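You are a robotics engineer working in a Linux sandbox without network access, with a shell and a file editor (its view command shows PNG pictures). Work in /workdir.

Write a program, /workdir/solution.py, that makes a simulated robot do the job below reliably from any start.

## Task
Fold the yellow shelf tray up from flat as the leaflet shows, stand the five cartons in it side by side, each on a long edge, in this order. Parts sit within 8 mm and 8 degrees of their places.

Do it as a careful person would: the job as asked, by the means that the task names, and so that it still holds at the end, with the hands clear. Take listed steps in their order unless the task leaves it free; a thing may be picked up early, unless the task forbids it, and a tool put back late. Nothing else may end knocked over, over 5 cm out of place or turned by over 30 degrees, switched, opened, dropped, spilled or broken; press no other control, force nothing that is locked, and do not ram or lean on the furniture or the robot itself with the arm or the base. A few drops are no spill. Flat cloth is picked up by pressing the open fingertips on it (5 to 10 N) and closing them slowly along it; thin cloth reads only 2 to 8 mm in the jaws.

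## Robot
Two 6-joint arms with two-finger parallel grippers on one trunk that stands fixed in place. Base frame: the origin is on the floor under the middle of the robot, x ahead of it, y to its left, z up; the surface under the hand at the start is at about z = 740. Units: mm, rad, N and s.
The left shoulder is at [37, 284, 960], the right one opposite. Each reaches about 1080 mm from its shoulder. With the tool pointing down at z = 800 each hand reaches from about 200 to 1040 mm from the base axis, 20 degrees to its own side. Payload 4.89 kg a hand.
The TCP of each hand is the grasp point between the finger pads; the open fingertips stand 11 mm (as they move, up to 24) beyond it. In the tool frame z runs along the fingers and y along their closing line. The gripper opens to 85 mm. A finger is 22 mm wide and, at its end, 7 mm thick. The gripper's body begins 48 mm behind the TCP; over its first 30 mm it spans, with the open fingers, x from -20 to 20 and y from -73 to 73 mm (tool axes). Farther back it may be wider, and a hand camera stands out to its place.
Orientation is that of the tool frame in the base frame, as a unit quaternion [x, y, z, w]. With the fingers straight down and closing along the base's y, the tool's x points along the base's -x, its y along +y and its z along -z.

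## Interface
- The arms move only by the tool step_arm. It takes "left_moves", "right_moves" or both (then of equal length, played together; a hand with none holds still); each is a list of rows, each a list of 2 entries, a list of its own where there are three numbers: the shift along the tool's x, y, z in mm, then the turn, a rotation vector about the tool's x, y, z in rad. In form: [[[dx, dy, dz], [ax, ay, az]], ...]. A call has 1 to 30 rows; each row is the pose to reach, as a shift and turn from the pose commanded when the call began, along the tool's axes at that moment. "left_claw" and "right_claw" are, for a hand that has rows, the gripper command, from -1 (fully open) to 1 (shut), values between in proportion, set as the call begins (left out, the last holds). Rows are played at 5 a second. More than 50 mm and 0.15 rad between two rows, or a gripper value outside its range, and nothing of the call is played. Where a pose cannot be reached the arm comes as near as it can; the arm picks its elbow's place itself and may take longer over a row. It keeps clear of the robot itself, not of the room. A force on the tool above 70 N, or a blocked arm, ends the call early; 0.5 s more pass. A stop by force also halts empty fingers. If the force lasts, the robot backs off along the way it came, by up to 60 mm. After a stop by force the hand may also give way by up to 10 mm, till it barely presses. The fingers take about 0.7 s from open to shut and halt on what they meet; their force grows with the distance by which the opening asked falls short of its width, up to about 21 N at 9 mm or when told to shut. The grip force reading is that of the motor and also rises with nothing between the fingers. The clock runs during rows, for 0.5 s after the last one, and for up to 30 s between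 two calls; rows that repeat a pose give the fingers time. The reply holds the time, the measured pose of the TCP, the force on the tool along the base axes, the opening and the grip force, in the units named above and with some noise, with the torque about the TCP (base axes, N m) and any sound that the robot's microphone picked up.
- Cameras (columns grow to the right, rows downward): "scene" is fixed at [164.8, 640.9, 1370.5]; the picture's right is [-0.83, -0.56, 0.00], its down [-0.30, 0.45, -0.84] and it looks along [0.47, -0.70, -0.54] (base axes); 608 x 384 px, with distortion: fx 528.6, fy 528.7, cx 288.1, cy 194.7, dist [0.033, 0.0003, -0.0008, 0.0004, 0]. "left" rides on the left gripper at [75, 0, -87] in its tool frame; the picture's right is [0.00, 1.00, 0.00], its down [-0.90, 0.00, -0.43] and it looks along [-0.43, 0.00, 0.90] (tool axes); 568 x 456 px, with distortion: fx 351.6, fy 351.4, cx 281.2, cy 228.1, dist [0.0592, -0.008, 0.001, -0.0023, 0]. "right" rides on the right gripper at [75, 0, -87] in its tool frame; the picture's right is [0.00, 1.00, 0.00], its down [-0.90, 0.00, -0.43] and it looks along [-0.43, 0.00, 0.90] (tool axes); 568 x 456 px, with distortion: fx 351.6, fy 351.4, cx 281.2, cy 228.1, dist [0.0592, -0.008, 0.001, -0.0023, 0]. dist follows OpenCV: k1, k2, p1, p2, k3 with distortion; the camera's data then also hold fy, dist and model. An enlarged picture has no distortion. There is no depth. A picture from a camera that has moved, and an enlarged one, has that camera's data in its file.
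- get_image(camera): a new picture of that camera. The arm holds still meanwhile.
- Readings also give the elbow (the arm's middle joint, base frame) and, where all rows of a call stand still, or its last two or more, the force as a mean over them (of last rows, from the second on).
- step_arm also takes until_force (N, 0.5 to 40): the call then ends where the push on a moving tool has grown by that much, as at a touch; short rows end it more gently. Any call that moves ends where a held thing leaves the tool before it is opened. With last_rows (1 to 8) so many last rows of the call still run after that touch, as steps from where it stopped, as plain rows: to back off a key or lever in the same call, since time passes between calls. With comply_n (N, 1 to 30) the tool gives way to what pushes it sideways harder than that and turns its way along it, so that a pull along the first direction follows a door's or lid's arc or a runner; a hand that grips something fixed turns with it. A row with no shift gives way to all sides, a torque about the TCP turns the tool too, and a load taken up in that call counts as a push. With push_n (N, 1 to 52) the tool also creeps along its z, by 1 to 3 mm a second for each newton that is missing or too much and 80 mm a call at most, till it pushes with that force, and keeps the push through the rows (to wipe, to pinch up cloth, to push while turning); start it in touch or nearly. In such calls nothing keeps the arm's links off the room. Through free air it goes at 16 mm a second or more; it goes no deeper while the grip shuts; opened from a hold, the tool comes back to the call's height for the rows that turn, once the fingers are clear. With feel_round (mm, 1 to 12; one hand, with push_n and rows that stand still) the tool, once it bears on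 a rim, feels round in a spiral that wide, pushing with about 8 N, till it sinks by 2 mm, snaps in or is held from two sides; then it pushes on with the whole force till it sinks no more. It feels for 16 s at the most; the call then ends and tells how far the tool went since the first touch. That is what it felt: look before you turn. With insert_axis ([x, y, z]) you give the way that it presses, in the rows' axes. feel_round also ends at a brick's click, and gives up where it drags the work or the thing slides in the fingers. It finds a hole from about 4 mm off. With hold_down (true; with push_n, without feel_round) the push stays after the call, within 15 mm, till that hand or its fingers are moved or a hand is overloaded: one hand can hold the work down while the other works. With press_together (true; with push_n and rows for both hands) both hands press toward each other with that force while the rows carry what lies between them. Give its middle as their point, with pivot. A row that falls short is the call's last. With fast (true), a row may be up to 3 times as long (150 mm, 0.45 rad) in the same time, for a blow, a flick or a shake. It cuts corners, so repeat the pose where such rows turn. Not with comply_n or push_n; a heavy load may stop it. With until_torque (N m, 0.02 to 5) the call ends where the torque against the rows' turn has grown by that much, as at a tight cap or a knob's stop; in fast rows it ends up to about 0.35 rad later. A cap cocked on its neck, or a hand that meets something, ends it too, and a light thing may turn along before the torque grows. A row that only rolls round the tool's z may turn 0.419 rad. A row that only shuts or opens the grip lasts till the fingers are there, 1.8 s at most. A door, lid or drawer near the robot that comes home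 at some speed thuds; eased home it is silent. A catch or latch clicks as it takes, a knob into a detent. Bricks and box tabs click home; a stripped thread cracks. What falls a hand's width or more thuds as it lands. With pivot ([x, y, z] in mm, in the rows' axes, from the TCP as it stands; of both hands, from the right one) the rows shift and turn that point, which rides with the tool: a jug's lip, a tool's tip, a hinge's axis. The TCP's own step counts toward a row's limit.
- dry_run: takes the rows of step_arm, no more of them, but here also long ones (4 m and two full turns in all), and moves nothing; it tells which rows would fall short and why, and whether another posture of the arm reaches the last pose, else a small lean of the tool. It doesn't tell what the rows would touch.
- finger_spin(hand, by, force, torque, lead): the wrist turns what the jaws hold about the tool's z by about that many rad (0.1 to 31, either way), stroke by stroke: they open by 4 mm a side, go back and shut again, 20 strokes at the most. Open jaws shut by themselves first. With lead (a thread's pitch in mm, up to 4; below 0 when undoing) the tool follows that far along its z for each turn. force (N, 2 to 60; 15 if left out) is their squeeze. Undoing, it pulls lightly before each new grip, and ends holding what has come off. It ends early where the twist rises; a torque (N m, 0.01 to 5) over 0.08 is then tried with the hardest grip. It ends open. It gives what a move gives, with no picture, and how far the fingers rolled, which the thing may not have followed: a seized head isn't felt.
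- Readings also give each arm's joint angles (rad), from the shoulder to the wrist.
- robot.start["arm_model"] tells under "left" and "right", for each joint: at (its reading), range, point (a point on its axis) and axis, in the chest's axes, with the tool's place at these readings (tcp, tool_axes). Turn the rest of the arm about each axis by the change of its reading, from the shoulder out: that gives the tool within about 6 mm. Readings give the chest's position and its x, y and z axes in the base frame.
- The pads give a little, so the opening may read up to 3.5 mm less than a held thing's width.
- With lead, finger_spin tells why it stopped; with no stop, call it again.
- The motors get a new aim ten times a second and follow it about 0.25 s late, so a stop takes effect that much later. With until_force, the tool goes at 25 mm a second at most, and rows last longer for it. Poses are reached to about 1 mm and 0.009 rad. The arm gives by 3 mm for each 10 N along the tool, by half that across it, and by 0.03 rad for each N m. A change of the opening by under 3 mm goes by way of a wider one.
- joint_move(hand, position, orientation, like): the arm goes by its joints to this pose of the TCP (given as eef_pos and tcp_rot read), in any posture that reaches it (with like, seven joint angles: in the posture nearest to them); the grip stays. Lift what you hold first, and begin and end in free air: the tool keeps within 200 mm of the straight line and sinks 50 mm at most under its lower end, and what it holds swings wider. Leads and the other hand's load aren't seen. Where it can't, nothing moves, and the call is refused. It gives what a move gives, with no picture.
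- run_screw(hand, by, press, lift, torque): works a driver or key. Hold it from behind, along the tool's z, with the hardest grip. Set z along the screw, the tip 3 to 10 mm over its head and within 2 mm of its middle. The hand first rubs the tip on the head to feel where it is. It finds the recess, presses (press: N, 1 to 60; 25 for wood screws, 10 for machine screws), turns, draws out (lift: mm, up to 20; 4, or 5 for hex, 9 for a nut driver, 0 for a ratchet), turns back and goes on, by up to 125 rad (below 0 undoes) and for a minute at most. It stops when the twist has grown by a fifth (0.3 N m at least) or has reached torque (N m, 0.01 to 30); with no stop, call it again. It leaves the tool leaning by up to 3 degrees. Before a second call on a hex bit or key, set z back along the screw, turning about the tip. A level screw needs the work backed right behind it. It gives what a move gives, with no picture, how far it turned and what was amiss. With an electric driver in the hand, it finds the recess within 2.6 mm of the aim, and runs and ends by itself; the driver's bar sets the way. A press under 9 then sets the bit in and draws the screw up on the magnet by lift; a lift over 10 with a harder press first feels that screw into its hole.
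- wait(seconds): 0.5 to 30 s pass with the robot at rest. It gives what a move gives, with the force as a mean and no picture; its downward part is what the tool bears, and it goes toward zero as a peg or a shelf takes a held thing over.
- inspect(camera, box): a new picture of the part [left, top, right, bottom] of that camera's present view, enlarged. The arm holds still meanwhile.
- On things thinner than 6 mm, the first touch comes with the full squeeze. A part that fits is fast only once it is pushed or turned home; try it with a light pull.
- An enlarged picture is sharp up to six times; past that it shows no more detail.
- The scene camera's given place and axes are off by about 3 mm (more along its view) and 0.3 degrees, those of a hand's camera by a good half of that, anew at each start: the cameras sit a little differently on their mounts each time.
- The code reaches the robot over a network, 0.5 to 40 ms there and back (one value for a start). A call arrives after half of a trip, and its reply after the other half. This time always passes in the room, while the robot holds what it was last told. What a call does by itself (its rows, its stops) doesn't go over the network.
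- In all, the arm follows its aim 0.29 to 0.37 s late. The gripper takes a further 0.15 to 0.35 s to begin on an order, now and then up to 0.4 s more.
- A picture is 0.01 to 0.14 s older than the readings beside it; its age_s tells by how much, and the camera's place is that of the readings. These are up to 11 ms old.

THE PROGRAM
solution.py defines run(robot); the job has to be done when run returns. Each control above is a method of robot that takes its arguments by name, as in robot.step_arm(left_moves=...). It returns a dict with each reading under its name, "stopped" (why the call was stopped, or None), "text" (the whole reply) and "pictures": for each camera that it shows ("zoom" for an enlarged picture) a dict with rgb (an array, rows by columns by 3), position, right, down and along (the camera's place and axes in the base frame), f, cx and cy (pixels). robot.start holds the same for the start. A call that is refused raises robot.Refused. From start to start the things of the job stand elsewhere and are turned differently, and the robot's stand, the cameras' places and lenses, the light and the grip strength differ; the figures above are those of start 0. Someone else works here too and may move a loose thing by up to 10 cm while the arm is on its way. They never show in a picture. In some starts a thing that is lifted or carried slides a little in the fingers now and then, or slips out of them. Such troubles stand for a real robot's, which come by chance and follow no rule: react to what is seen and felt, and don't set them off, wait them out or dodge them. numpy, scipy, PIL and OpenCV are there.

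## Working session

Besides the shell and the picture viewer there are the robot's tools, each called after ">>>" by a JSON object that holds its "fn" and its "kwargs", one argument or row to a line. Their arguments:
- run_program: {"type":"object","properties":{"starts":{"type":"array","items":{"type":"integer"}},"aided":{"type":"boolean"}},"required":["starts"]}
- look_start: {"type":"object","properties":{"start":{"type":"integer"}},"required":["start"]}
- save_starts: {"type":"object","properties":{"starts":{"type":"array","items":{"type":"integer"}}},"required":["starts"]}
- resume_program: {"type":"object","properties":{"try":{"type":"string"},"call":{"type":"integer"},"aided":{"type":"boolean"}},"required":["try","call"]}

Start 0 reads:
clock: 0.0
left_eef_pos: [585.1, 193.5, 1029.6]
left_tcp_rot: [0.0, 1.0, 0.0, 0.0]
left_wrist_force: [0.3, 0.3, 0.5]
left_torque: [0.01, -0.02, 0.01]
left_grip_width: 85.3
left_grasp_force: 0.0
left_joint angles: [0.171, 0.185, 0.0, 1.658, 1.845, 1.571, 0.171]
left_elbow: [137.5, 400.1, 1379.5]
right_eef_pos: [512.7, -226.2, 1078.9]
right_tcp_rot: [0.0, 1.0, 0.0, 0.0]
right_wrist_force: [-0.3, 0.1, -0.1]
right_torque: [0.02, 0.01, 0.02]
right_grip_width: 85.0
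right_grasp_force: 0.0
right_joint angles: [0.129, -0.03, 0.0, 1.765, 1.735, 1.571, 0.129]
right_elbow: [49.2, -415.6, 1384.5]
chest position: [0.1, -0.0, 960.0]
chest axes: [[1.0, 0.0, 0.0], [0.0, 1.0, 0.0], [0.0, 0.0, 1.0]]
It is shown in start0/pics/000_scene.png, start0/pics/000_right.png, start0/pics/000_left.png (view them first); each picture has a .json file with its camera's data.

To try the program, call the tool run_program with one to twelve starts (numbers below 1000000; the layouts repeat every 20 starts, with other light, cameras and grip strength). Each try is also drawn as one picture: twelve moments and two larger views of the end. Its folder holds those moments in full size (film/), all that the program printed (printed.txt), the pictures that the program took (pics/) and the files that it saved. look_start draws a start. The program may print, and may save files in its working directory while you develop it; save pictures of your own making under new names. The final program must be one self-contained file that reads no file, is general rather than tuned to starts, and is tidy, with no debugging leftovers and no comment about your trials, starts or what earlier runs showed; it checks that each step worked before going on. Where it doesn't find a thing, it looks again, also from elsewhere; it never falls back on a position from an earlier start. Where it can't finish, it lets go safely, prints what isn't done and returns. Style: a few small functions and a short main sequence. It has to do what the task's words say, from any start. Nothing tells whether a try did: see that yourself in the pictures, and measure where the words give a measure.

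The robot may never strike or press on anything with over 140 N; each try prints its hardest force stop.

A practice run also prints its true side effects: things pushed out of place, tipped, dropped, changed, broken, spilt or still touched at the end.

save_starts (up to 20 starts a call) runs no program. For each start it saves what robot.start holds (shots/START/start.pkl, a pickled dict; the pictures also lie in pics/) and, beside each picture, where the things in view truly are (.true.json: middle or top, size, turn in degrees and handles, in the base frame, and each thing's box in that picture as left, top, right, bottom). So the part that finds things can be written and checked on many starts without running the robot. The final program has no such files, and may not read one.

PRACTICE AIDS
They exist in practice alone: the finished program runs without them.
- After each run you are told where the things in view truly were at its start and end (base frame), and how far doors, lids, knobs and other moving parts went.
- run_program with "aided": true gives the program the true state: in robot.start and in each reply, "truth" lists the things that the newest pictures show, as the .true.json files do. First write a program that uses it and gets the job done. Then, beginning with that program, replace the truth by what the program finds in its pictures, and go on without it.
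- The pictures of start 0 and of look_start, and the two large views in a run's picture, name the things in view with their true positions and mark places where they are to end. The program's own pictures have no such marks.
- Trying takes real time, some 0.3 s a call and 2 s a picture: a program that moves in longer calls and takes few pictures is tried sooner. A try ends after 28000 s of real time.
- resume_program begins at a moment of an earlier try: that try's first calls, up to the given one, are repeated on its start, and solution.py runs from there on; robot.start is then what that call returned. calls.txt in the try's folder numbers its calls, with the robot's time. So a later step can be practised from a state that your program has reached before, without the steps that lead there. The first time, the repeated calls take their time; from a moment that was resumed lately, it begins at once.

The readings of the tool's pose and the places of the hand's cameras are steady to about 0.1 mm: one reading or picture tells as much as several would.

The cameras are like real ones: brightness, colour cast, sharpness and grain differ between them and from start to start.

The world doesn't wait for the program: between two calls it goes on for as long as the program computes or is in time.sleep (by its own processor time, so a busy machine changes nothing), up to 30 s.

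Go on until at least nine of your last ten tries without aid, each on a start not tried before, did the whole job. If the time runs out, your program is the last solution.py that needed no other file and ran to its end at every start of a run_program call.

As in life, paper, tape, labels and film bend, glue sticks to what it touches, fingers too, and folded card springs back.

```bash
cd /workdir; ls -laR . | head -50; cat start0/pics/*.json; nproc; free -g; python3 -c "import cv2, scipy, numpy; print(cv2.__version__, scipy.__version__, numpy.__version__)"
```

```text
.:
total 16
drwxr-xr-x  4 agent agent 4096 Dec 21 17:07 .
drwxr-xr-x 22 root  root  4096 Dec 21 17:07 ..
drwxr-xr-x  2 agent agent 4096 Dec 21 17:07 pics
drwxr-xr-x  3 agent agent 4096 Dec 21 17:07 start0

./pics:
total 8
drwxr-xr-x 2 agent agent 4096 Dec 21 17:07 .
drwxr-xr-x 4 agent agent 4096 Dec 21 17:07 ..

./start0:
total 12
drwxr-xr-x 3 agent agent 4096 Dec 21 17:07 .
drwxr-xr-x 4 agent agent 4096 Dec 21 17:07 ..
drwxr-xr-x 2 agent agent 4096 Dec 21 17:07 pics

./start0/pics:
total 968
drwxr-xr-x 2 agent agent   4096 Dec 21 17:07 .
drwxr-xr-x 3 agent agent   4096 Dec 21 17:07 ..
-rw-r--r-- 1 agent agent    266 Jan  1  1970 000_left.json
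-rw-r--r-- 1 agent agent 322447 Jan  1  1970 000_left.png
-rw-r--r-- 1 agent agent    267 Jan  1  1970 000_right.json
-rw-r--r-- 1 agent agent 308729 Jan  1  1970 000_right.png
-rw-r--r-- 1 agent agent    274 Jan  1  1970 000_scene.json
-rw-r--r-- 1 agent agent 334735 Jan  1  1970 000_scene.png
{"position": [509.4, 194.3, 1118.2], "right": [-0.0005, 1.0, 0.0009], "down": [0.9027, 0.0, 0.4303], "along": [0.4303, 0.001, -0.9027], "f": 351.6, "cx": 281.2, "cy": 228.1, "fy": 351.4, "dist": [0.0592, -0.008, 0.001, -0.0023, 0], "model": "radial", "age_s": 0.042}{"position": [437.2, -225.8, 1165.8], "right": [-0.0005, 1.0, 0.0009], "down": [0.9027, 0.0, 0.4304], "along": [0.4304, 0.001, -0.9027], "f": 351.6, "cx": 281.2, "cy": 228.1, "fy": 351.4, "dist": [0.0592, -0.008, 0.001, -0.0023, 0], "model": "radial", "age_s": 0.044}{"position": [164.8, 640.9, 1370.5], "right": [-0.8313, -0.5559, 0.0], "down": [-0.3004, 0.4492, -0.8414], "along": [0.4677, -0.6994, -0.5404], "f": 528.6, "cx": 288.1, "cy": 194.7, "fy": 528.7, "dist": [0.033, 0.0003, -0.0008, 0.0004, 0], "model": "radial", "age_s": 0.066}2
               total        used        free      shared  buff/cache   available
Mem:               3           0           3           0           0           3
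Swap:              0           0           0
4.12.0 1.16.1 2.3.5
```

View /workdir/start0/pics/000_scene.png

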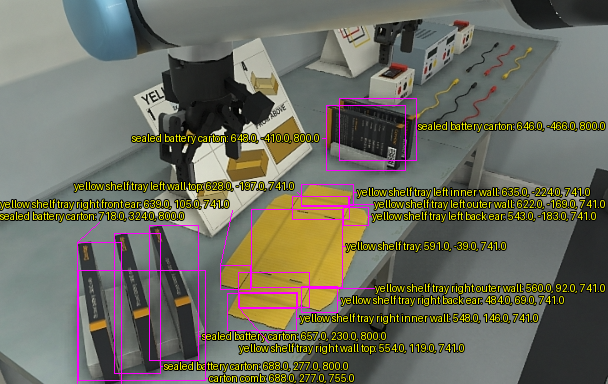

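View /workdir/start0/pics/000_right.png

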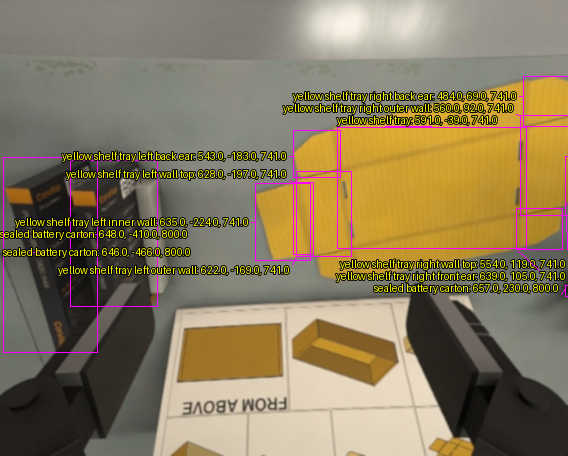

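View /workdir/start0/pics/000_left.png

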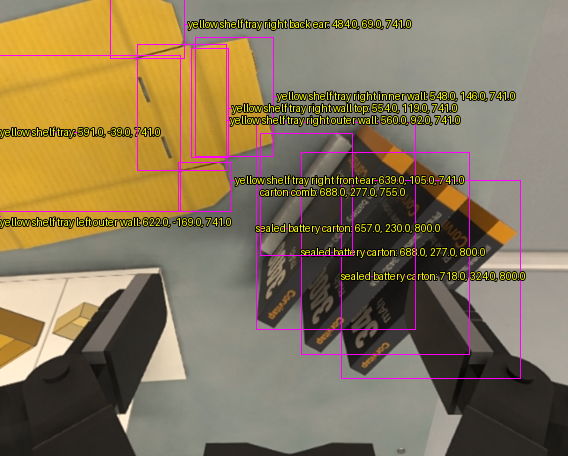

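>>> {"fn": "save_starts", "kwargs": {
  "starts": [0,1,2,3,4,5,6,7,8,9,10,11,12,13,14,15,16,17,18,19]
}}

```text
shots/0: start.pkl, pics/000_scene.true.json, pics/000_right.true.json, pics/000_left.true.json
shots/1: start.pkl, pics/000_scene.true.json, pics/000_right.true.json, pics/000_left.true.json
shots/2: start.pkl, pics/000_scene.true.json, pics/000_right.true.json, pics/000_left.true.json
shots/3: start.pkl, pics/000_scene.true.json, pics/000_right.true.json, pics/000_left.true.json
shots/4: start.pkl, pics/000_scene.true.json, pics/000_right.true.json, pics/000_left.true.json
shots/5: start.pkl, pics/000_scene.true.json, pics/000_right.true.json, pics/000_left.true.json
shots/6: start.pkl, pics/000_scene.true.json, pics/000_right.true.json, pics/000_left.true.json
shots/7: start.pkl, pics/000_scene.true.json, pics/000_right.true.json, pics/000_left.true.json
shots/8: start.pkl, pics/000_scene.true.json, pics/000_right.true.json, pics/000_left.true.json
shots/9: start.pkl, pics/000_scene.true.json, pics/000_right.true.json, pics/000_left.true.json
shots/10: start.pkl, pics/000_scene.true.json, pics/000_right.true.json, pics/000_left.true.json
shots/11: start.pkl, pics/000_scene.true.json, pics/000_right.true.json, pics/000_left.true.json
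shots/12: start.pkl, pics/000_scene.true.json, pics/000_right.true.json, pics/000_left.true.json
shots/13: start.pkl, pics/000_scene.true.json, pics/000_right.true.json, pics/000_left.true.json
shots/14: start.pkl, pics/000_scene.true.json, pics/000_right.true.json, pics/000_left.true.json
shots/15: start.pkl, pics/000_scene.true.json, pics/000_right.true.json, pics/000_left.true.json
shots/16: start.pkl, pics/000_scene.true.json, pics/000_right.true.json, pics/000_left.true.json
shots/17: start.pkl, pics/000_scene.true.json, pics/000_right.true.json, pics/000_left.true.json
shots/18: start.pkl, pics/000_scene.true.json, pics/000_right.true.json, pics/000_left.true.json
shots/19: start.pkl, pics/000_scene.true.json, pics/000_right.true.json, pics/000_left.true.json
```

>>> {"fn": "look_start", "kwargs": {
  "start": 1
}}

```text
clock: 0.0
left_eef_pos: [708.4, 347.5, 973.5]
left_tcp_rot: [0.0, 1.0, 0.0, 0.0]
left_wrist_force: [-0.4, -0.2, 0.4]
left_torque: [0.0, -0.03, 0.04]
left_grip_width: 85.0
left_grasp_force: 0.0
left_joint angles: [-0.096, 0.412, 0.0, 1.508, 1.92, 1.571, -0.096]
left_elbow: [230.6, 428.7, 1347.9]
right_eef_pos: [592.9, -196.9, 1024.2]
right_tcp_rot: [0.0, 1.0, 0.0, 0.0]
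right_wrist_force: [0.3, -0.7, -0.7]
right_torque: [-0.01, -0.01, 0.03]
right_grip_width: 85.2
right_grasp_force: 0.0
right_joint angles: [0.162, 0.202, 0.0, 1.653, 1.855, 1.571, 0.162]
right_elbow: [146.9, -396.6, 1374.2]
chest position: [-0.1, 0.1, 959.9]
chest axes: [[1.0, 0.0, 0.0], [0.0, 1.0, 0.0], [0.0, 0.0, 1.0]]
pictures: runs/002_start1/pics/000_scene.png, runs/002_start1/pics/000_right.png, runs/002_start1/pics/000_left.png
```

```bash
cd /workdir; ls -R shots/0 runs; cat shots/0/pics/000_scene.true.json; python3 -c "
import pickle
d=pickle.load(open('shots/0/start.pkl','rb'))
for k,v in d.items():
    if k=='pictures':
        for c,p in v.items(): print(c,{a:(b if a!='rgb' else b.shape) for a,b in p.items()})
    else: print(k,v)
"
```

```text
runs:
002_start1

runs/002_start1:
pics

runs/002_start1/pics:
000_left.json
000_left.png
000_right.json
000_right.png
000_scene.json
000_scene.png

shots/0:
pics
start.pkl

shots/0/pics:
000_left.json
000_left.png
000_left.true.json
000_right.json
000_right.png
000_right.true.json
000_scene.json
000_scene.png
000_scene.true.json
{"time_s": 0.0, "things": [{"name": "yellow shelf tray", "centre": [591.0, -39.0, 741.0], "size": [215.0, 110.0, 2.0], "yaw": 103.0, "tilt": 0, "foot_top_z": [740.0, 742.0], "box": [251, 209, 342, 287]}, {"name": "sealed battery carton", "centre": [718.0, 324.0, 800.0], "size": [198.0, 21.0, 109.0], "yaw": -33.0, "tilt": 0, "foot_top_z": [746.0, 855.0], "box": [77, 242, 121, 385]}, {"name": "sealed battery carton", "centre": [688.0, 277.0, 800.0], "size": [198.0, 21.0, 109.0], "yaw": -33.0, "tilt": 0, "foot_top_z": [746.0, 855.0], "box": [114, 233, 160, 373]}, {"name": "sealed battery carton", "centre": [657.0, 230.0, 800.0], "size": [198.0, 21.0, 109.0], "yaw": -33.0, "tilt": 0, "foot_top_z":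 [746.0, 855.0], "box": [149, 225, 198, 360]}, {"name": "sealed battery carton", "centre": [648.0, -410.0, 800.0], "size": [198.0, 21.0, 109.0], "yaw": -2.0, "tilt": 0, "foot_top_z": [746.0, 855.0], "box": [326, 105, 405, 170]}, {"name": "sealed battery carton", "centre": [646.0, -466.0, 800.0], "size": [198.0, 21.0, 109.0], "yaw": -2.0, "tilt": 0, "foot_top_z": [746.0, 855.0], "box": [339, 98, 416, 160]}, {"name": "yellow shelf tray right inner wall", "centre": [548.0, 146.0, 741.0], "handles": [[543.0, 164.0, 741.0]], "moves": "turns", "axis": [0.97, 0.23, 0.0], "pivot": [553.0, 122.0, 741.0], "now": -0.0, "shut_open": [90.0, 0.0], "box": [227, 293, 296, 330]}, {"name": "yellow shelf tray right wall top", "centre": [554.0, 119.0, 741.0], "moves": "turns", "axis": [0.97, 0.23, 0.0], "pivot": [555.0, 117.0, 741.0], "now": -0.0, "shut_open": [90.0, 0.0], "box": [239, 292, 297, 308]}, {"name": "carton comb", "centre": [688.0, 277.0, 755.0], "size": [168.0, 150.0, 30.0], "yaw": -123.0, "tilt": 0, "foot_top_z": [740.0, 770.0], "box": [78, 270, 205, 380]}, {"name": "yellow shelf tray right front ear", "centre": [639.0, 105.0, 741.0], "handles": [[631.0, 123.0, 741.0]], "moves": "turns", "axis": [0.97, 0.23, 0.0], "pivot": [646.0, 83.0, 741.0], "now": 0.0, "shut_open": [90.0, 0.0], "box": [220, 265, 250, 289]}, {"name": "yellow shelf tray right outer wall", "centre": [560.0, 92.0, 741.0], "moves": "turns", "axis": [0.97, 0.23, 0.0], "pivot": [566.0, 66.0, 741.0], "now": 0.0, "shut_open": [90.0, 0.0], "box": [238, 272, 309, 307]}, {"name": "yellow shelf tray right back ear", "centre": [484.0, 69.0, 741.0], "handles": [[484.0, 88.0, 741.0]], "moves": "turns", "axis": [0.97, 0.23, 0.0], "pivot": [488.0, 45.0, 741.0], "now": 0.0, "shut_open": [90.0, 0.0], "box": [301, 286, 337, 312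]}, {"name": "yellow shelf tray left back ear", "centre": [543.0, -183.0, 741.0], "handles": [[552.0, -200.0, 741.0]], "moves": "turns", "axis": [-0.97, -0.23, 0.0], "pivot": [536.0, -160.0, 741.0], "now": 0.0, "shut_open": [90.0, 0.0], "box": [343, 207, 368, 225]}, {"name": "yellow shelf tray left wall top", "centre": [628.0, -197.0, 741.0], "moves": "turns", "axis": [-0.97, -0.23, 0.0], "pivot": [628.0, -194.0, 741.0], "now": -0.0, "shut_open": [90.0, 0.0], "box": [301, 196, 348, 206]}, {"name": "yellow shelf tray left inner wall", "centre": [635.0, -224.0, 741.0], "handles": [[639.0, -241.0, 741.0]], "moves": "turns", "axis": [-0.97, -0.23, 0.0], "pivot": [629.0, -199.0, 741.0], "now": -0.0, "shut_open": [90.0, 0.0], "box": [301, 184, 353, 205]}, {"name": "yellow shelf tray left outer wall", "centre": [622.0, -169.0, 741.0], "moves": "turns", "axis": [-0.97, -0.23, 0.0], "pivot": [616.0, -144.0, 741.0], "now": 0.0, "shut_open": [90.0, 0.0], "box": [292, 196, 349, 219]}]}stopped None
text clock: 0.0
left_eef_pos: [585.1, 193.5, 1029.6]
left_tcp_rot: [0.0, 1.0, 0.0, 0.0]
left_wrist_force: [0.3, 0.3, 0.5]
left_torque: [0.01, -0.02, 0.01]
left_grip_width: 85.3
left_grasp_force: 0.0
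left_joint angles: [0.171, 0.185, 0.0, 1.658, 1.845, 1.571, 0.171]
left_elbow: [137.5, 400.1, 1379.5]
right_eef_pos: [512.7, -226.2, 1078.9]
right_tcp_rot: [0.0, 1.0, 0.0, 0.0]
right_wrist_force: [-0.3, 0.1, -0.1]
right_torque: [0.02, 0.01, 0.02]
right_grip_width: 85.0
right_grasp_force: 0.0
right_joint angles: [0.129, -0.03, 0.0, 1.765, 1.735, 1.571, 0.129]
right_elbow: [49.2, -415.6, 1384.5]
chest position: [0.1, -0.0, 960.0]
chest axes: [[1.0, 0.0, 0.0], [0.0, 1.0, 0.0], [0.0, 0.0, 1.0]]
clock 0.0
left_eef_pos [585.1, 193.5, 1029.6]
left_tcp_rot [0.0, 1.0, 0.0, 0.0]
left_wrist_force [0.3, 0.3, 0.5]
left_torque [0.01, -0.02, 0.01]
left_grip_width 85.3
left_grasp_force 0.0
left_joint angles [0.171, 0.185, 0.0, 1.658, 1.845, 1.571, 0.171]
left_elbow [137.5, 400.1, 1379.5]
right_eef_pos [512.7, -226.2, 1078.9]
right_tcp_rot [0.0, 1.0, 0.0, 0.0]
right_wrist_force [-0.3, 0.1, -0.1]
right_torque [0.02, 0.01, 0.02]
right_grip_width 85.0
right_grasp_force 0.0
right_joint angles [0.129, -0.03, 0.0, 1.765, 1.735, 1.571, 0.129]
right_elbow [49.2, -415.6, 1384.5]
chest position [0.1, -0.0, 960.0]
chest axes [[1.0, 0.0, 0.0], [0.0, 1.0, 0.0], [0.0, 0.0, 1.0]]
scene {'position': array([ 164.8,  640.9, 1370.5]), 'right': array([-0.8313, -0.5559,  0.    ]), 'down': array([-0.3004,  0.4492, -0.8414]), 'along': array([ 0.4677, -0.6994, -0.5404]), 'f': 528.6, 'cx': 288.1, 'cy': 194.7, 'fy': 528.7, 'dist': array([ 0.033 ,  0.0003, -0.0008,  0.0004,  0.    ]), 'model': 'radial', 'age_s': 0.066, 'rgb': (384, 608, 3)}
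right {'position': array([ 437.2, -225.8, 1165.8]), 'right': array([-5.e-04,  1.e+00,  9.e-04]), 'down': array([0.9027, 0.    , 0.4304]), 'along': array([ 0.4304,  0.001 , -0.9027]), 'f': 351.6, 'cx': 281.2, 'cy': 228.1, 'fy': 351.4, 'dist': array([ 0.0592, -0.008 ,  0.001 , -0.0023,  0.    ]), 'model': 'radial', 'age_s': 0.044, 'rgb': (456, 568, 3)}
left {'position': array([ 509.4,  194.3, 1118.2]), 'right': array([-5.e-04,  1.e+00,  9.e-04]), 'down': array([0.9027, 0.    , 0.4303]), 'along': array([ 0.4303,  0.001 , -0.9027]), 'f': 351.6, 'cx': 281.2, 'cy': 228.1, 'fy': 351.4, 'dist': array([ 0.0592, -0.008 ,  0.001 , -0.0023,  0.    ]), 'model': 'radial', 'age_s': 0.042, 'rgb': (456, 568, 3)}
arm_model {'left': {'at': [0.17052, 0.1857, 0.0, 1.65894, 1.84464, 1.5708, 0.17052], 'range': [[-2.96706, 2.96706], [-1.65806, 1.95477], [0.0, 0.0], [0.03491, 2.86234], [-1.15192, 4.76475], [-2.96706, 2.96706], [-3.05433, 3.05433]], 'point': [[60.0, 420.0, 0.0], [36.6, 284.0, 0.0], [36.6, 284.0, 0.0], [136.2, 399.8, 417.7], [508.1, 335.8, 311.7], [486.5, 210.6, 311.7], [585.1, 193.6, 211.7]], 'axis': [[0.0, 0.0, -1.0], [0.1696, 0.9855, 0.0], [0.0, 0.0, 0.0], [0.1696, 0.9855, 0.0], [-0.1696, -0.9855, 0.0], [0.9855, -0.1696, 0.0], [0.0, 0.0001, 1.0]], 'slides': [False, False, False, False, False, False, False], 'tcp': [585.1, 193.6, 69.6], 'tool_axes': [[-1.0, 0.0, 0.0], [0.0, 1.0, -0.0001], [0.0, -0.0001, -1.0]]}, 'right': {'at': [0.12915, -0.02967, 0.0, 1.76418, 1.73451, 1.5708, 0.12915], 'range': [[-2.96706, 2.96706], [-1.65806, 1.95477], [0.0, 0.0], [0.03491, 2.86234], [-1.15192, 4.76475], [-2.96706, 2.96706], [-3.05433, 3.05433]], 'point': [[60.0, -420.0, 0.0], [42.2, -283.2, 0.0], [42.2, -283.2, 0.0], [46.6, -414.7, 424.8], [430.1, -364.9, 360.9], [413.8, -239.0, 360.9], [512.9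, -226.1, 260.9]], 'axis': [[0.0, 0.0, 1.0], [-0.1287, 0.9917, 0.0], [0.0, 0.0, 0.0], [-0.1287, 0.9917, 0.0], [0.1287, -0.9917, 0.0], [-0.9917, -0.1287, 0.0], [0.0, 0.0001, -1.0]], 'slides': [False, False, False, False, False, False, False], 'tcp': [512.9, -226.1, 118.9], 'tool_axes': [[-1.0, 0.0, 0.0], [0.0, 1.0, 0.0001], [0.0, 0.0001, -1.0]]}}
```

View /workdir/runs/002_start1/pics/000_scene.png

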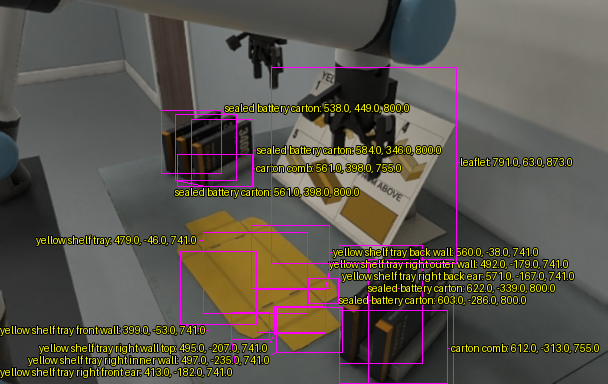

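```bash
cd /workdir; mkdir -p dev; cat > dev/tab.py <<'E'
import json,pickle,numpy as np
for s in range(20):
    th={}
    for c in ['scene','left','right']:
        for t in json.load(open(f'shots/{s}/pics/000_{c}.true.json'))['things']:
            th[(t['name'],tuple(t['centre']))]=t
    d=pickle.load(open(f'shots/{s}/start.pkl','rb'))
    print('==',s,'L',d['left_eef_pos'],'R',d['right_eef_pos'],'scene',d['pictures']['scene']['position'],d['chest position'],d['pictures']['scene']['rgb'].shape,d['pictures']['scene']['f'],d['pictures']['left']['f'])
    for k,t in sorted(th.items()):
        if 'moves' in t: continue
        print('   ',t['name'],t['centre'],t.get('size'),t.get('yaw'),t.get('tilt'),t.get('foot_top_z'))
E
python3 dev/tab.py
cat > dev/sheet.py <<'E'
import pickle,numpy as np,cv2
for part in range(2):
  ims=[]
  for s in range(part*10,part*10+10):
    d=pickle.load(open(f'shots/{s}/start.pkl','rb'))
    im=cv2.resize(d['pictures']['scene']['rgb'][:,:,::-1],(608,384)).copy()
    cv2.putText(im,str(s),(10,30),0,1,(0,0,255),2)
    ims.append(im)
  ims+= [ims[0]*0]*2
  cv2.imwrite(f'dev/sheet{part}.png',np.vstack([np.hstack(ims[i*3:i*3+3]) for i in range(4)]))
E
python3 dev/sheet.py
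```

```text
== 0 L [585.1, 193.5, 1029.6] R [512.7, -226.2, 1078.9] scene [ 164.8  640.9 1370.5] [0.1, -0.0, 960.0] (384, 608, 3) 528.6 351.6
    carton comb [688.0, 277.0, 755.0] [168.0, 150.0, 30.0] -123.0 0 [740.0, 770.0]
    sealed battery carton [646.0, -466.0, 800.0] [198.0, 21.0, 109.0] -2.0 0 [746.0, 855.0]
    sealed battery carton [648.0, -410.0, 800.0] [198.0, 21.0, 109.0] -2.0 0 [746.0, 855.0]
    sealed battery carton [657.0, 230.0, 800.0] [198.0, 21.0, 109.0] -33.0 0 [746.0, 855.0]
    sealed battery carton [688.0, 277.0, 800.0] [198.0, 21.0, 109.0] -33.0 0 [746.0, 855.0]
    sealed battery carton [718.0, 324.0, 800.0] [198.0, 21.0, 109.0] -33.0 0 [746.0, 855.0]
    yellow shelf tray [591.0, -39.0, 741.0] [215.0, 110.0, 2.0] 103.0 0 [740.0, 742.0]
== 1 L [708.4, 347.5, 973.5] R [592.9, -196.9, 1024.2] scene [ 183.4 -732.8 1370.1] [-0.1, 0.1, 959.9] (384, 608, 3) 488.8 351.6
    carton comb [561.0, 398.0, 755.0] [168.0, 150.0, 30.0] -66.0 0 [740.0, 770.0]
    carton comb [612.0, -313.0, 755.0] [112.0, 150.0, 30.0] -70.0 0 [740.0, 770.0]
    leaflet [791.0, 63.0, 873.0] [420.0, 193.0, 265.0] -86.0 0 [740.0, 1005.0]
    sealed battery carton [538.0, 449.0, 800.0] [198.0, 21.0, 109.0] 24.0 0 [746.0, 855.0]
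    sealed battery carton [561.0, 398.0, 800.0] [198.0, 21.0, 109.0] 24.0 0 [746.0, 855.0]
    sealed battery carton [584.0, 346.0, 800.0] [198.0, 21.0, 109.0] 24.0 0 [746.0, 855.0]
    sealed battery carton [603.0, -286.0, 800.0] [198.0, 21.0, 109.0] 20.0 0 [746.0, 855.0]
    sealed battery carton [622.0, -339.0, 800.0] [198.0, 21.0, 109.0] 20.0 0 [746.0, 855.0]
    yellow shelf tray [479.0, -46.0, 741.0] [215.0, 110.0, 2.0] -85.0 0 [740.0, 742.0]
== 2 L [596.0, 332.0, 976.1] R [640.2, -210.9, 1072.6] scene [ 213.  -554.6 1421.5] [-0.1, 0.0, 960.0] (384, 608, 3) 528.6 351.6
    carton comb [516.0, -276.0, 755.0] [112.0, 150.0, 30.0] -94.0 0 [740.0, 770.0]
    carton comb [634.0, 311.0, 755.0] [168.0, 150.0, 30.0] -67.0 0 [740.0, 770.0]
    sealed battery carton [514.0, -304.0, 800.0] [198.0, 21.0, 109.0] -4.0 0 [746.0, 855.0]
    sealed battery carton [518.0, -248.0, 800.0] [198.0, 21.0, 109.0] -4.0 0 [746.0, 855.0]
    sealed battery carton [612.0, 362.0, 800.0] [198.0, 21.0, 109.0] 23.0 0 [746.0, 855.0]
    sealed battery carton [634.0, 311.0, 800.0] [198.0, 21.0, 109.0] 23.0 0 [746.0, 855.0]
    sealed battery carton [656.0, 259.0, 800.0] [198.0, 21.0, 109.0] 23.0 0 [746.0, 855.0]
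    yellow shelf tray [605.0, -3.0, 741.0] [215.0, 110.0, 2.0] 115.0 0 [740.0, 742.0]
== 3 L [694.1, 345.5, 987.6] R [589.6, -305.3, 1063.9] scene [ -48.3 -593.4 1970.3] [-0.1, -0.0, 959.9] (384, 608, 3) 528.6 351.6
    carton comb [432.0, 342.0, 755.0] [168.0, 150.0, 30.0] -81.0 0 [740.0, 770.0]
    carton comb [439.0, -381.0, 755.0] [112.0, 150.0, 30.0] -123.0 0 [740.0, 770.0]
    leaflet [808.0, 48.0, 873.0] [420.0, 193.0, 265.0] -99.0 0 [740.0, 1005.0]
    sealed battery carton [423.0, 397.0, 800.0] [198.0, 21.0, 109.0] 9.0 0 [746.0, 855.0]
    sealed battery carton [424.0, -404.0, 800.0] [198.0, 21.0, 109.0] -33.0 0 [746.0, 855.0]
    sealed battery carton [432.0, 342.0, 800.0] [198.0, 21.0, 109.0] 9.0 0 [746.0, 855.0]
    sealed battery carton [440.0, 286.0, 800.0] [198.0, 21.0, 109.0] 9.0 0 [746.0, 855.0]
    sealed battery carton [455.0, -357.0, 800.0] [198.0, 21.0, 109.0] -33.0 0 [746.0, 855.0]
    yellow shelf tray [548.0, 3.0, 741.0] [215.0, 110.0, 2.0] -126.0 0 [740.0, 742.0]
== 4 L [636.9, 136.6, 1001.5] R [579.1, -423.6, 1076.0] scene [ 172.3  312.  1563.8] [0.0, 0.2, 960.1] (384, 608, 3) 444.0 351.6
    carton comb [534.0, -447.0, 755.0] [112.0, 150.0, 30.0] -103.0 0 [740.0, 770.0]
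    carton comb [621.0, 143.0, 755.0] [168.0, 150.0, 30.0] -128.0 0 [740.0, 770.0]
    sealed battery carton [528.0, -475.0, 800.0] [198.0, 21.0, 109.0] -13.0 0 [746.0, 855.0]
    sealed battery carton [540.0, -420.0, 800.0] [198.0, 21.0, 109.0] -13.0 0 [746.0, 855.0]
    sealed battery carton [587.0, 98.0, 800.0] [198.0, 21.0, 109.0] -38.0 0 [746.0, 855.0]
    sealed battery carton [621.0, 143.0, 800.0] [198.0, 21.0, 109.0] -38.0 0 [746.0, 855.0]
    sealed battery carton [656.0, 187.0, 800.0] [198.0, 21.0, 109.0] -38.0 0 [746.0, 855.0]
    yellow shelf tray [586.0, -168.0, 741.0] [215.0, 110.0, 2.0] 126.0 0 [740.0, 742.0]
== 5 L [581.6, 329.8, 1028.8] R [538.3, -267.7, 1030.9] scene [ 446.3 -695.6 1407.6] [0.0, -0.1, 960.0] (384, 608, 3) 489.2 351.6
    carton comb [626.0, -338.0, 755.0] [112.0, 150.0, 30.0] -102.0 0 [740.0, 770.0]
    carton comb [731.0, 366.0, 755.0] [168.0, 150.0, 30.0] -67.0 0 [740.0, 770.0]
    sealed battery carton [621.0, -365.0, 800.0] [198.0, 21.0, 109.0] -12.0 0 [746.0, 855.0]
    sealed battery carton [632.0, -310.0, 800.0] [198.0, 21.0, 109.0] -12.0 0 [746.0, 855.0]
    sealed battery carton [710.0, 418.0, 800.0] [198.0, 21.0, 109.0] 23.0 0 [746.0, 855.0]
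    sealed battery carton [731.0, 366.0, 800.0] [198.0, 21.0, 109.0] 23.0 0 [746.0, 855.0]
    sealed battery carton [753.0, 315.0, 800.0] [198.0, 21.0, 109.0] 23.0 0 [746.0, 855.0]
    yellow shelf tray [653.0, 11.0, 741.0] [215.0, 110.0, 2.0] -116.0 0 [740.0, 742.0]
== 6 L [566.5, 313.8, 1031.4] R [517.2, -216.0, 1031.3] scene [  94.7  761.9 1360.3] [-0.1, 0.0, 959.9] (384, 608, 3) 483.2 351.6
    carton comb [540.0, 425.0, 755.0] [168.0, 150.0, 30.0] -121.0 0 [740.0, 770.0]
    carton comb [567.0, -273.0, 755.0] [112.0, 150.0, 30.0] -87.0 0 [740.0, 770.0]
    sealed battery carton [512.0, 377.0, 800.0] [198.0, 21.0, 109.0] -31.0 0 [746.0, 855.0]
    sealed battery carton [540.0, 425.0, 800.0] [198.0, 21.0, 109.0] -31.0 0 [746.0, 855.0]
    sealed battery carton [566.0, -245.0, 800.0] [198.0, 21.0, 109.0] 3.0 0 [746.0, 855.0]
    sealed battery carton [569.0, -301.0, 800.0] [198.0, 21.0, 109.0] 3.0 0 [746.0, 855.0]
    sealed battery carton [569.0, 473.0, 800.0] [198.0, 21.0, 109.0] -31.0 0 [746.0, 855.0]
    yellow shelf tray [589.0, 5.0, 741.0] [215.0, 110.0, 2.0] 49.0 0 [740.0, 742.0]
== 7 L [555.3, 277.4, 1077.6] R [658.9, -296.7, 1029.7] scene [ 188.6 -600.3 1340.7] [-0.1, 0.2, 960.1] (384, 608, 3) 434.9 351.6
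    carton comb [647.0, -337.0, 755.0] [112.0, 150.0, 30.0] -125.0 0 [740.0, 770.0]
    carton comb [786.0, 292.0, 755.0] [168.0, 150.0, 30.0] -98.0 0 [740.0, 770.0]
    sealed battery carton [631.0, -360.0, 800.0] [198.0, 21.0, 109.0] -35.0 0 [746.0, 855.0]
    sealed battery carton [663.0, -314.0, 800.0] [198.0, 21.0, 109.0] -35.0 0 [746.0, 855.0]
    sealed battery carton [779.0, 236.0, 800.0] [198.0, 21.0, 109.0] -8.0 0 [746.0, 855.0]
    sealed battery carton [786.0, 292.0, 800.0] [198.0, 21.0, 109.0] -8.0 0 [746.0, 855.0]
    sealed battery carton [794.0, 347.0, 800.0] [198.0, 21.0, 109.0] -8.0 0 [746.0, 855.0]
    yellow shelf tray [706.0, -24.0, 741.0] [215.0, 110.0, 2.0] -91.0 0 [740.0, 742.0]
== 8 L [658.7, 359.6, 1005.0] R [539.0, -153.4, 1075.9] scene [  10.7 -831.1 1549.4] [-0.1, 0.0, 960.1] (384, 608, 3) 528.6 351.6
    carton comb [551.0, 364.0, 755.0] [168.0, 150.0, 30.0] -75.0 0 [740.0, 770.0]
    carton comb [597.0, -256.0, 755.0] [112.0, 150.0, 30.0] -98.0 0 [740.0, 770.0]
    leaflet [887.0, 115.0, 873.0] [420.0, 193.0, 265.0] -100.0 0 [740.0, 1005.0]
    sealed battery carton [537.0, 418.0, 800.0] [198.0, 21.0, 109.0] 15.0 0 [746.0, 855.0]
    sealed battery carton [551.0, 364.0, 800.0] [198.0, 21.0, 109.0] 15.0 0 [746.0, 855.0]
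    sealed battery carton [565.0, 310.0, 800.0] [198.0, 21.0, 109.0] 15.0 0 [746.0, 855.0]
    sealed battery carton [593.0, -284.0, 800.0] [198.0, 21.0, 109.0] -8.0 0 [746.0, 855.0]
    sealed battery carton [600.0, -229.0, 800.0] [198.0, 21.0, 109.0] -8.0 0 [746.0, 855.0]
    yellow shelf tray [519.0, 55.0, 741.0] [215.0, 110.0, 2.0] -137.0 0 [740.0, 742.0]
== 9 L [535.3, 166.9, 1075.6] R [617.3, -231.7, 1079.7] scene [ 408.7  641.3 1540.5] [-0.1, -0.0, 960.0] (384, 608, 3) 455.1 351.6
    carton comb [584.0, -314.0, 755.0] [112.0, 150.0, 30.0] -68.0 0 [740.0, 770.0]
    carton comb [594.0, 332.0, 755.0] [168.0, 150.0, 30.0] -123.0 0 [740.0, 770.0]
    sealed battery carton [564.0, 285.0, 800.0] [198.0, 21.0, 109.0] -33.0 0 [746.0, 855.0]
    sealed battery carton [573.0, -288.0, 800.0] [198.0, 21.0, 109.0] 22.0 0 [746.0, 855.0]
    sealed battery carton [594.0, -339.0, 800.0] [198.0, 21.0, 109.0] 22.0 0 [746.0, 855.0]
    sealed battery carton [594.0, 332.0, 800.0] [198.0, 21.0, 109.0] -33.0 0 [746.0, 855.0]
    sealed battery carton [625.0, 379.0, 800.0] [198.0, 21.0, 109.0] -33.0 0 [746.0, 855.0]
    yellow shelf tray [583.0, -76.0, 741.0] [215.0, 110.0, 2.0] -138.0 0 [740.0, 742.0]
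== 10 L [648.6, 121.8, 980.0] R [712.9, -361.6, 986.8] scene [ 349.1 -145.1 1755.9] [-0.0, -0.1, 960.0] (384, 608, 3) 453.4 351.6
    carton comb [699.0, -407.0, 755.0] [112.0, 150.0, 30.0] -82.0 0 [740.0, 770.0]
    carton comb [699.0, 264.0, 755.0] [168.0, 150.0, 30.0] -60.0 0 [740.0, 770.0]
    sealed battery carton [671.0, 312.0, 800.0] [198.0, 21.0, 109.0] 30.0 0 [746.0, 855.0]
    sealed battery carton [695.0, -379.0, 800.0] [198.0, 21.0, 109.0] 8.0 0 [746.0, 855.0]
    sealed battery carton [699.0, 264.0, 800.0] [198.0, 21.0, 109.0] 30.0 0 [746.0, 855.0]
    sealed battery carton [703.0, -435.0, 800.0] [198.0, 21.0, 109.0] 8.0 0 [746.0, 855.0]
    sealed battery carton [726.0, 215.0, 800.0] [198.0, 21.0, 109.0] 30.0 0 [746.0, 855.0]
    yellow shelf tray [652.0, -161.0, 741.0] [215.0, 110.0, 2.0] -119.0 0 [740.0, 742.0]
== 11 L [497.4, 367.7, 1081.8] R [603.0, -82.6, 1052.4] scene [ 141.1 -209.3 1581. ] [-0.1, -0.1, 959.9] (384, 608, 3) 396.8 351.6
    carton comb [522.0, -192.0, 755.0] [112.0, 150.0, 30.0] -100.0 0 [740.0, 770.0]
    carton comb [630.0, 418.0, 755.0] [168.0, 150.0, 30.0] -81.0 0 [740.0, 770.0]
    sealed battery carton [518.0, -220.0, 800.0] [198.0, 21.0, 109.0] -10.0 0 [746.0, 855.0]
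    sealed battery carton [527.0, -165.0, 800.0] [198.0, 21.0, 109.0] -10.0 0 [746.0, 855.0]
    sealed battery carton [621.0, 473.0, 800.0] [198.0, 21.0, 109.0] 9.0 0 [746.0, 855.0]
    sealed battery carton [630.0, 418.0, 800.0] [198.0, 21.0, 109.0] 9.0 0 [746.0, 855.0]
    sealed battery carton [638.0, 362.0, 800.0] [198.0, 21.0, 109.0] 9.0 0 [746.0, 855.0]
    yellow shelf tray [616.0, 107.0, 741.0] [215.0, 110.0, 2.0] -115.0 0 [740.0, 742.0]
== 12 L [663.4, 245.2, 1003.5] R [574.8, -351.0, 1050.8] scene [ 363.  -760.3 1357.5] [0.0, -0.0, 959.9] (384, 608, 3) 528.6 351.6
    carton comb [727.0, 247.0, 755.0] [168.0, 150.0, 30.0] -81.0 0 [740.0, 770.0]
    carton comb [729.0, -415.0, 755.0] [112.0, 150.0, 30.0] -117.0 0 [740.0, 770.0]
    sealed battery carton [716.0, -440.0, 800.0] [198.0, 21.0, 109.0] -27.0 0 [746.0, 855.0]
    sealed battery carton [717.0, 303.0, 800.0] [198.0, 21.0, 109.0] 9.0 0 [746.0, 855.0]
    sealed battery carton [727.0, 247.0, 800.0] [198.0, 21.0, 109.0] 9.0 0 [746.0, 855.0]
    sealed battery carton [736.0, 192.0, 800.0] [198.0, 21.0, 109.0] 9.0 0 [746.0, 855.0]
    sealed battery carton [742.0, -390.0, 800.0] [198.0, 21.0, 109.0] -27.0 0 [746.0, 855.0]
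    yellow shelf tray [766.0, -43.0, 741.0] [215.0, 110.0, 2.0] 39.0 0 [740.0, 742.0]
== 13 L [532.8, 174.2, 1018.9] R [683.0, -403.2, 974.9] scene [ 373.4 -118.2 1820.7] [-0.0, -0.0, 959.9] (384, 608, 3) 515.0 351.6
    carton comb [601.0, 333.0, 755.0] [168.0, 150.0, 30.0] -67.0 0 [740.0, 770.0]
    carton comb [606.0, -380.0, 755.0] [112.0, 150.0, 30.0] -122.0 0 [740.0, 770.0]
    sealed battery carton [579.0, 384.0, 800.0] [198.0, 21.0, 109.0] 23.0 0 [746.0, 855.0]
    sealed battery carton [591.0, -404.0, 800.0] [198.0, 21.0, 109.0] -32.0 0 [746.0, 855.0]
    sealed battery carton [601.0, 333.0, 800.0] [198.0, 21.0, 109.0] 23.0 0 [746.0, 855.0]
    sealed battery carton [621.0, -357.0, 800.0] [198.0, 21.0, 109.0] -32.0 0 [746.0, 855.0]
    sealed battery carton [623.0, 281.0, 800.0] [198.0, 21.0, 109.0] 23.0 0 [746.0, 855.0]
    yellow plug [576.0, -652.0, 746.0] [12.0, 12.0, 52.0] 179.0 90 [739.0, 753.0]
    yellow shelf tray [568.0, -68.0, 741.0] [215.0, 110.0, 2.0] 63.0 0 [740.0, 742.0]
== 14 L [579.4, 232.7, 1077.6] R [532.6, -174.8, 1074.9] scene [  82.4  938.9 1558.3] [0.0, -0.0, 960.1] (384, 608, 3) 528.6 351.6
    carton comb [634.0, 348.0, 755.0] [168.0, 150.0, 30.0] -66.0 0 [740.0, 770.0]
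    carton comb [642.0, -323.0, 755.0] [112.0, 150.0, 30.0] -91.0 0 [740.0, 770.0]
    sealed battery carton [611.0, 400.0, 800.0] [198.0, 21.0, 109.0] 24.0 0 [746.0, 855.0]
    sealed battery carton [634.0, 348.0, 800.0] [198.0, 21.0, 109.0] 24.0 0 [746.0, 855.0]
    sealed battery carton [642.0, -351.0, 800.0] [198.0, 21.0, 109.0] -1.0 0 [746.0, 855.0]
    sealed battery carton [642.0, -295.0, 800.0] [198.0, 21.0, 109.0] -1.0 0 [746.0, 855.0]
    sealed battery carton [657.0, 297.0, 800.0] [198.0, 21.0, 109.0] 24.0 0 [746.0, 855.0]
    yellow shelf tray [674.0, -13.0, 741.0] [215.0, 110.0, 2.0] -133.0 0 [740.0, 742.0]
== 15 L [717.0, 247.6, 980.4] R [575.1, -217.6, 1059.1] scene [ 169.7 -915.  1668.7] [0.1, 0.0, 960.0] (384, 608, 3) 528.6 351.6
    carton comb [554.0, 306.0, 755.0] [168.0, 150.0, 30.0] -112.0 0 [740.0, 770.0]
    carton comb [621.0, -312.0, 755.0] [112.0, 150.0, 30.0] -51.0 0 [740.0, 770.0]
    sealed battery carton [534.0, 253.0, 800.0] [198.0, 21.0, 109.0] -22.0 0 [746.0, 855.0]
    sealed battery carton [554.0, 306.0, 800.0] [198.0, 21.0, 109.0] -22.0 0 [746.0, 855.0]
    sealed battery carton [575.0, 358.0, 800.0] [198.0, 21.0, 109.0] -22.0 0 [746.0, 855.0]
    sealed battery carton [603.0, -290.0, 800.0] [198.0, 21.0, 109.0] 39.0 0 [746.0, 855.0]
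    sealed battery carton [639.0, -334.0, 800.0] [198.0, 21.0, 109.0] 39.0 0 [746.0, 855.0]
    yellow shelf tray [569.0, -9.0, 741.0] [215.0, 110.0, 2.0] -68.0 0 [740.0, 742.0]
== 16 L [576.5, 376.0, 1046.4] R [655.8, -240.1, 999.6] scene [ 380.    89.5 1773.4] [-0.0, 0.0, 960.0] (384, 608, 3) 460.7 351.6
    carton comb [521.0, -236.0, 755.0] [112.0, 150.0, 30.0] -73.0 0 [740.0, 770.0]
    carton comb [659.0, 380.0, 755.0] [168.0, 150.0, 30.0] -89.0 0 [740.0, 770.0]
    sealed battery carton [513.0, -209.0, 800.0] [198.0, 21.0, 109.0] 17.0 0 [746.0, 855.0]
    sealed battery carton [530.0, -263.0, 800.0] [198.0, 21.0, 109.0] 17.0 0 [746.0, 855.0]
    sealed battery carton [658.0, 436.0, 800.0] [198.0, 21.0, 109.0] 1.0 0 [746.0, 855.0]
    sealed battery carton [659.0, 380.0, 800.0] [198.0, 21.0, 109.0] 1.0 0 [746.0, 855.0]
    sealed battery carton [661.0, 324.0, 800.0] [198.0, 21.0, 109.0] 1.0 0 [746.0, 855.0]
    yellow shelf tray [572.0, 64.0, 741.0] [215.0, 110.0, 2.0] 64.0 0 [740.0, 742.0]
== 17 L [544.7, 132.1, 1075.3] R [592.6, -415.7, 1060.7] scene [ 179.6 -706.1 1416.9] [-0.1, -0.1, 960.0] (384, 608, 3) 528.6 351.6
    carton comb [568.0, 273.0, 755.0] [168.0, 150.0, 30.0] -73.0 0 [740.0, 770.0]
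    carton comb [624.0, -386.0, 755.0] [112.0, 150.0, 30.0] -65.0 0 [740.0, 770.0]
    sealed battery carton [552.0, 326.0, 800.0] [198.0, 21.0, 109.0] 17.0 0 [746.0, 855.0]
    sealed battery carton [568.0, 273.0, 800.0] [198.0, 21.0, 109.0] 17.0 0 [746.0, 855.0]
    sealed battery carton [584.0, 219.0, 800.0] [198.0, 21.0, 109.0] 17.0 0 [746.0, 855.0]
    sealed battery carton [613.0, -361.0, 800.0] [198.0, 21.0, 109.0] 25.0 0 [746.0, 855.0]
    sealed battery carton [636.0, -412.0, 800.0] [198.0, 21.0, 109.0] 25.0 0 [746.0, 855.0]
    yellow shelf tray [561.0, -139.0, 741.0] [215.0, 110.0, 2.0] 57.0 0 [740.0, 742.0]
== 18 L [595.9, 125.0, 975.5] R [601.9, -288.1, 980.1] scene [-298.9  992.9 1905. ] [-0.1, -0.0, 960.0] (384, 608, 3) 528.6 351.6
    carton comb [563.0, -410.0, 755.0] [112.0, 150.0, 30.0] -79.0 0 [740.0, 770.0]
    carton comb [565.0, 272.0, 755.0] [168.0, 150.0, 30.0] -65.0 0 [740.0, 770.0]
    sealed battery carton [542.0, 323.0, 800.0] [198.0, 21.0, 109.0] 25.0 0 [746.0, 855.0]
    sealed battery carton [558.0, -383.0, 800.0] [198.0, 21.0, 109.0] 11.0 0 [746.0, 855.0]
    sealed battery carton [565.0, 272.0, 800.0] [198.0, 21.0, 109.0] 25.0 0 [746.0, 855.0]
    sealed battery carton [568.0, -438.0, 800.0] [198.0, 21.0, 109.0] 11.0 0 [746.0, 855.0]
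    sealed battery carton [589.0, 221.0, 800.0] [198.0, 21.0, 109.0] 25.0 0 [746.0, 855.0]
    yellow shelf tray [532.0, -80.0, 741.0] [215.0, 110.0, 2.0] -98.0 0 [740.0, 742.0]
== 19 L [514.0, 223.7, 1080.9] R [530.7, -180.1, 991.6] scene [  246.3 -1207.4  2009.4] [0.0, -0.0, 960.2] (384, 608, 3) 528.6 351.6
    carton comb [525.0, -331.0, 755.0] [112.0, 150.0, 30.0] -77.0 0 [740.0, 770.0]
    sealed battery carton [519.0, -304.0, 800.0] [198.0, 21.0, 109.0] 13.0 0 [746.0, 855.0]
    sealed battery carton [531.0, -358.0, 800.0] [198.0, 21.0, 109.0] 13.0 0 [746.0, 855.0]
    sealed battery carton [634.0, 376.0, 800.0] [198.0, 21.0, 109.0] 35.0 0 [746.0, 855.0]
    sealed battery carton [666.0, 330.0, 800.0] [198.0, 21.0, 109.0] 35.0 0 [746.0, 855.0]
    sealed battery carton [698.0, 285.0, 800.0] [198.0, 21.0, 109.0] 35.0 0 [746.0, 855.0]
    yellow shelf tray [615.0, -15.0, 741.0] [215.0, 110.0, 2.0] 114.0 0 [740.0, 742.0]
```

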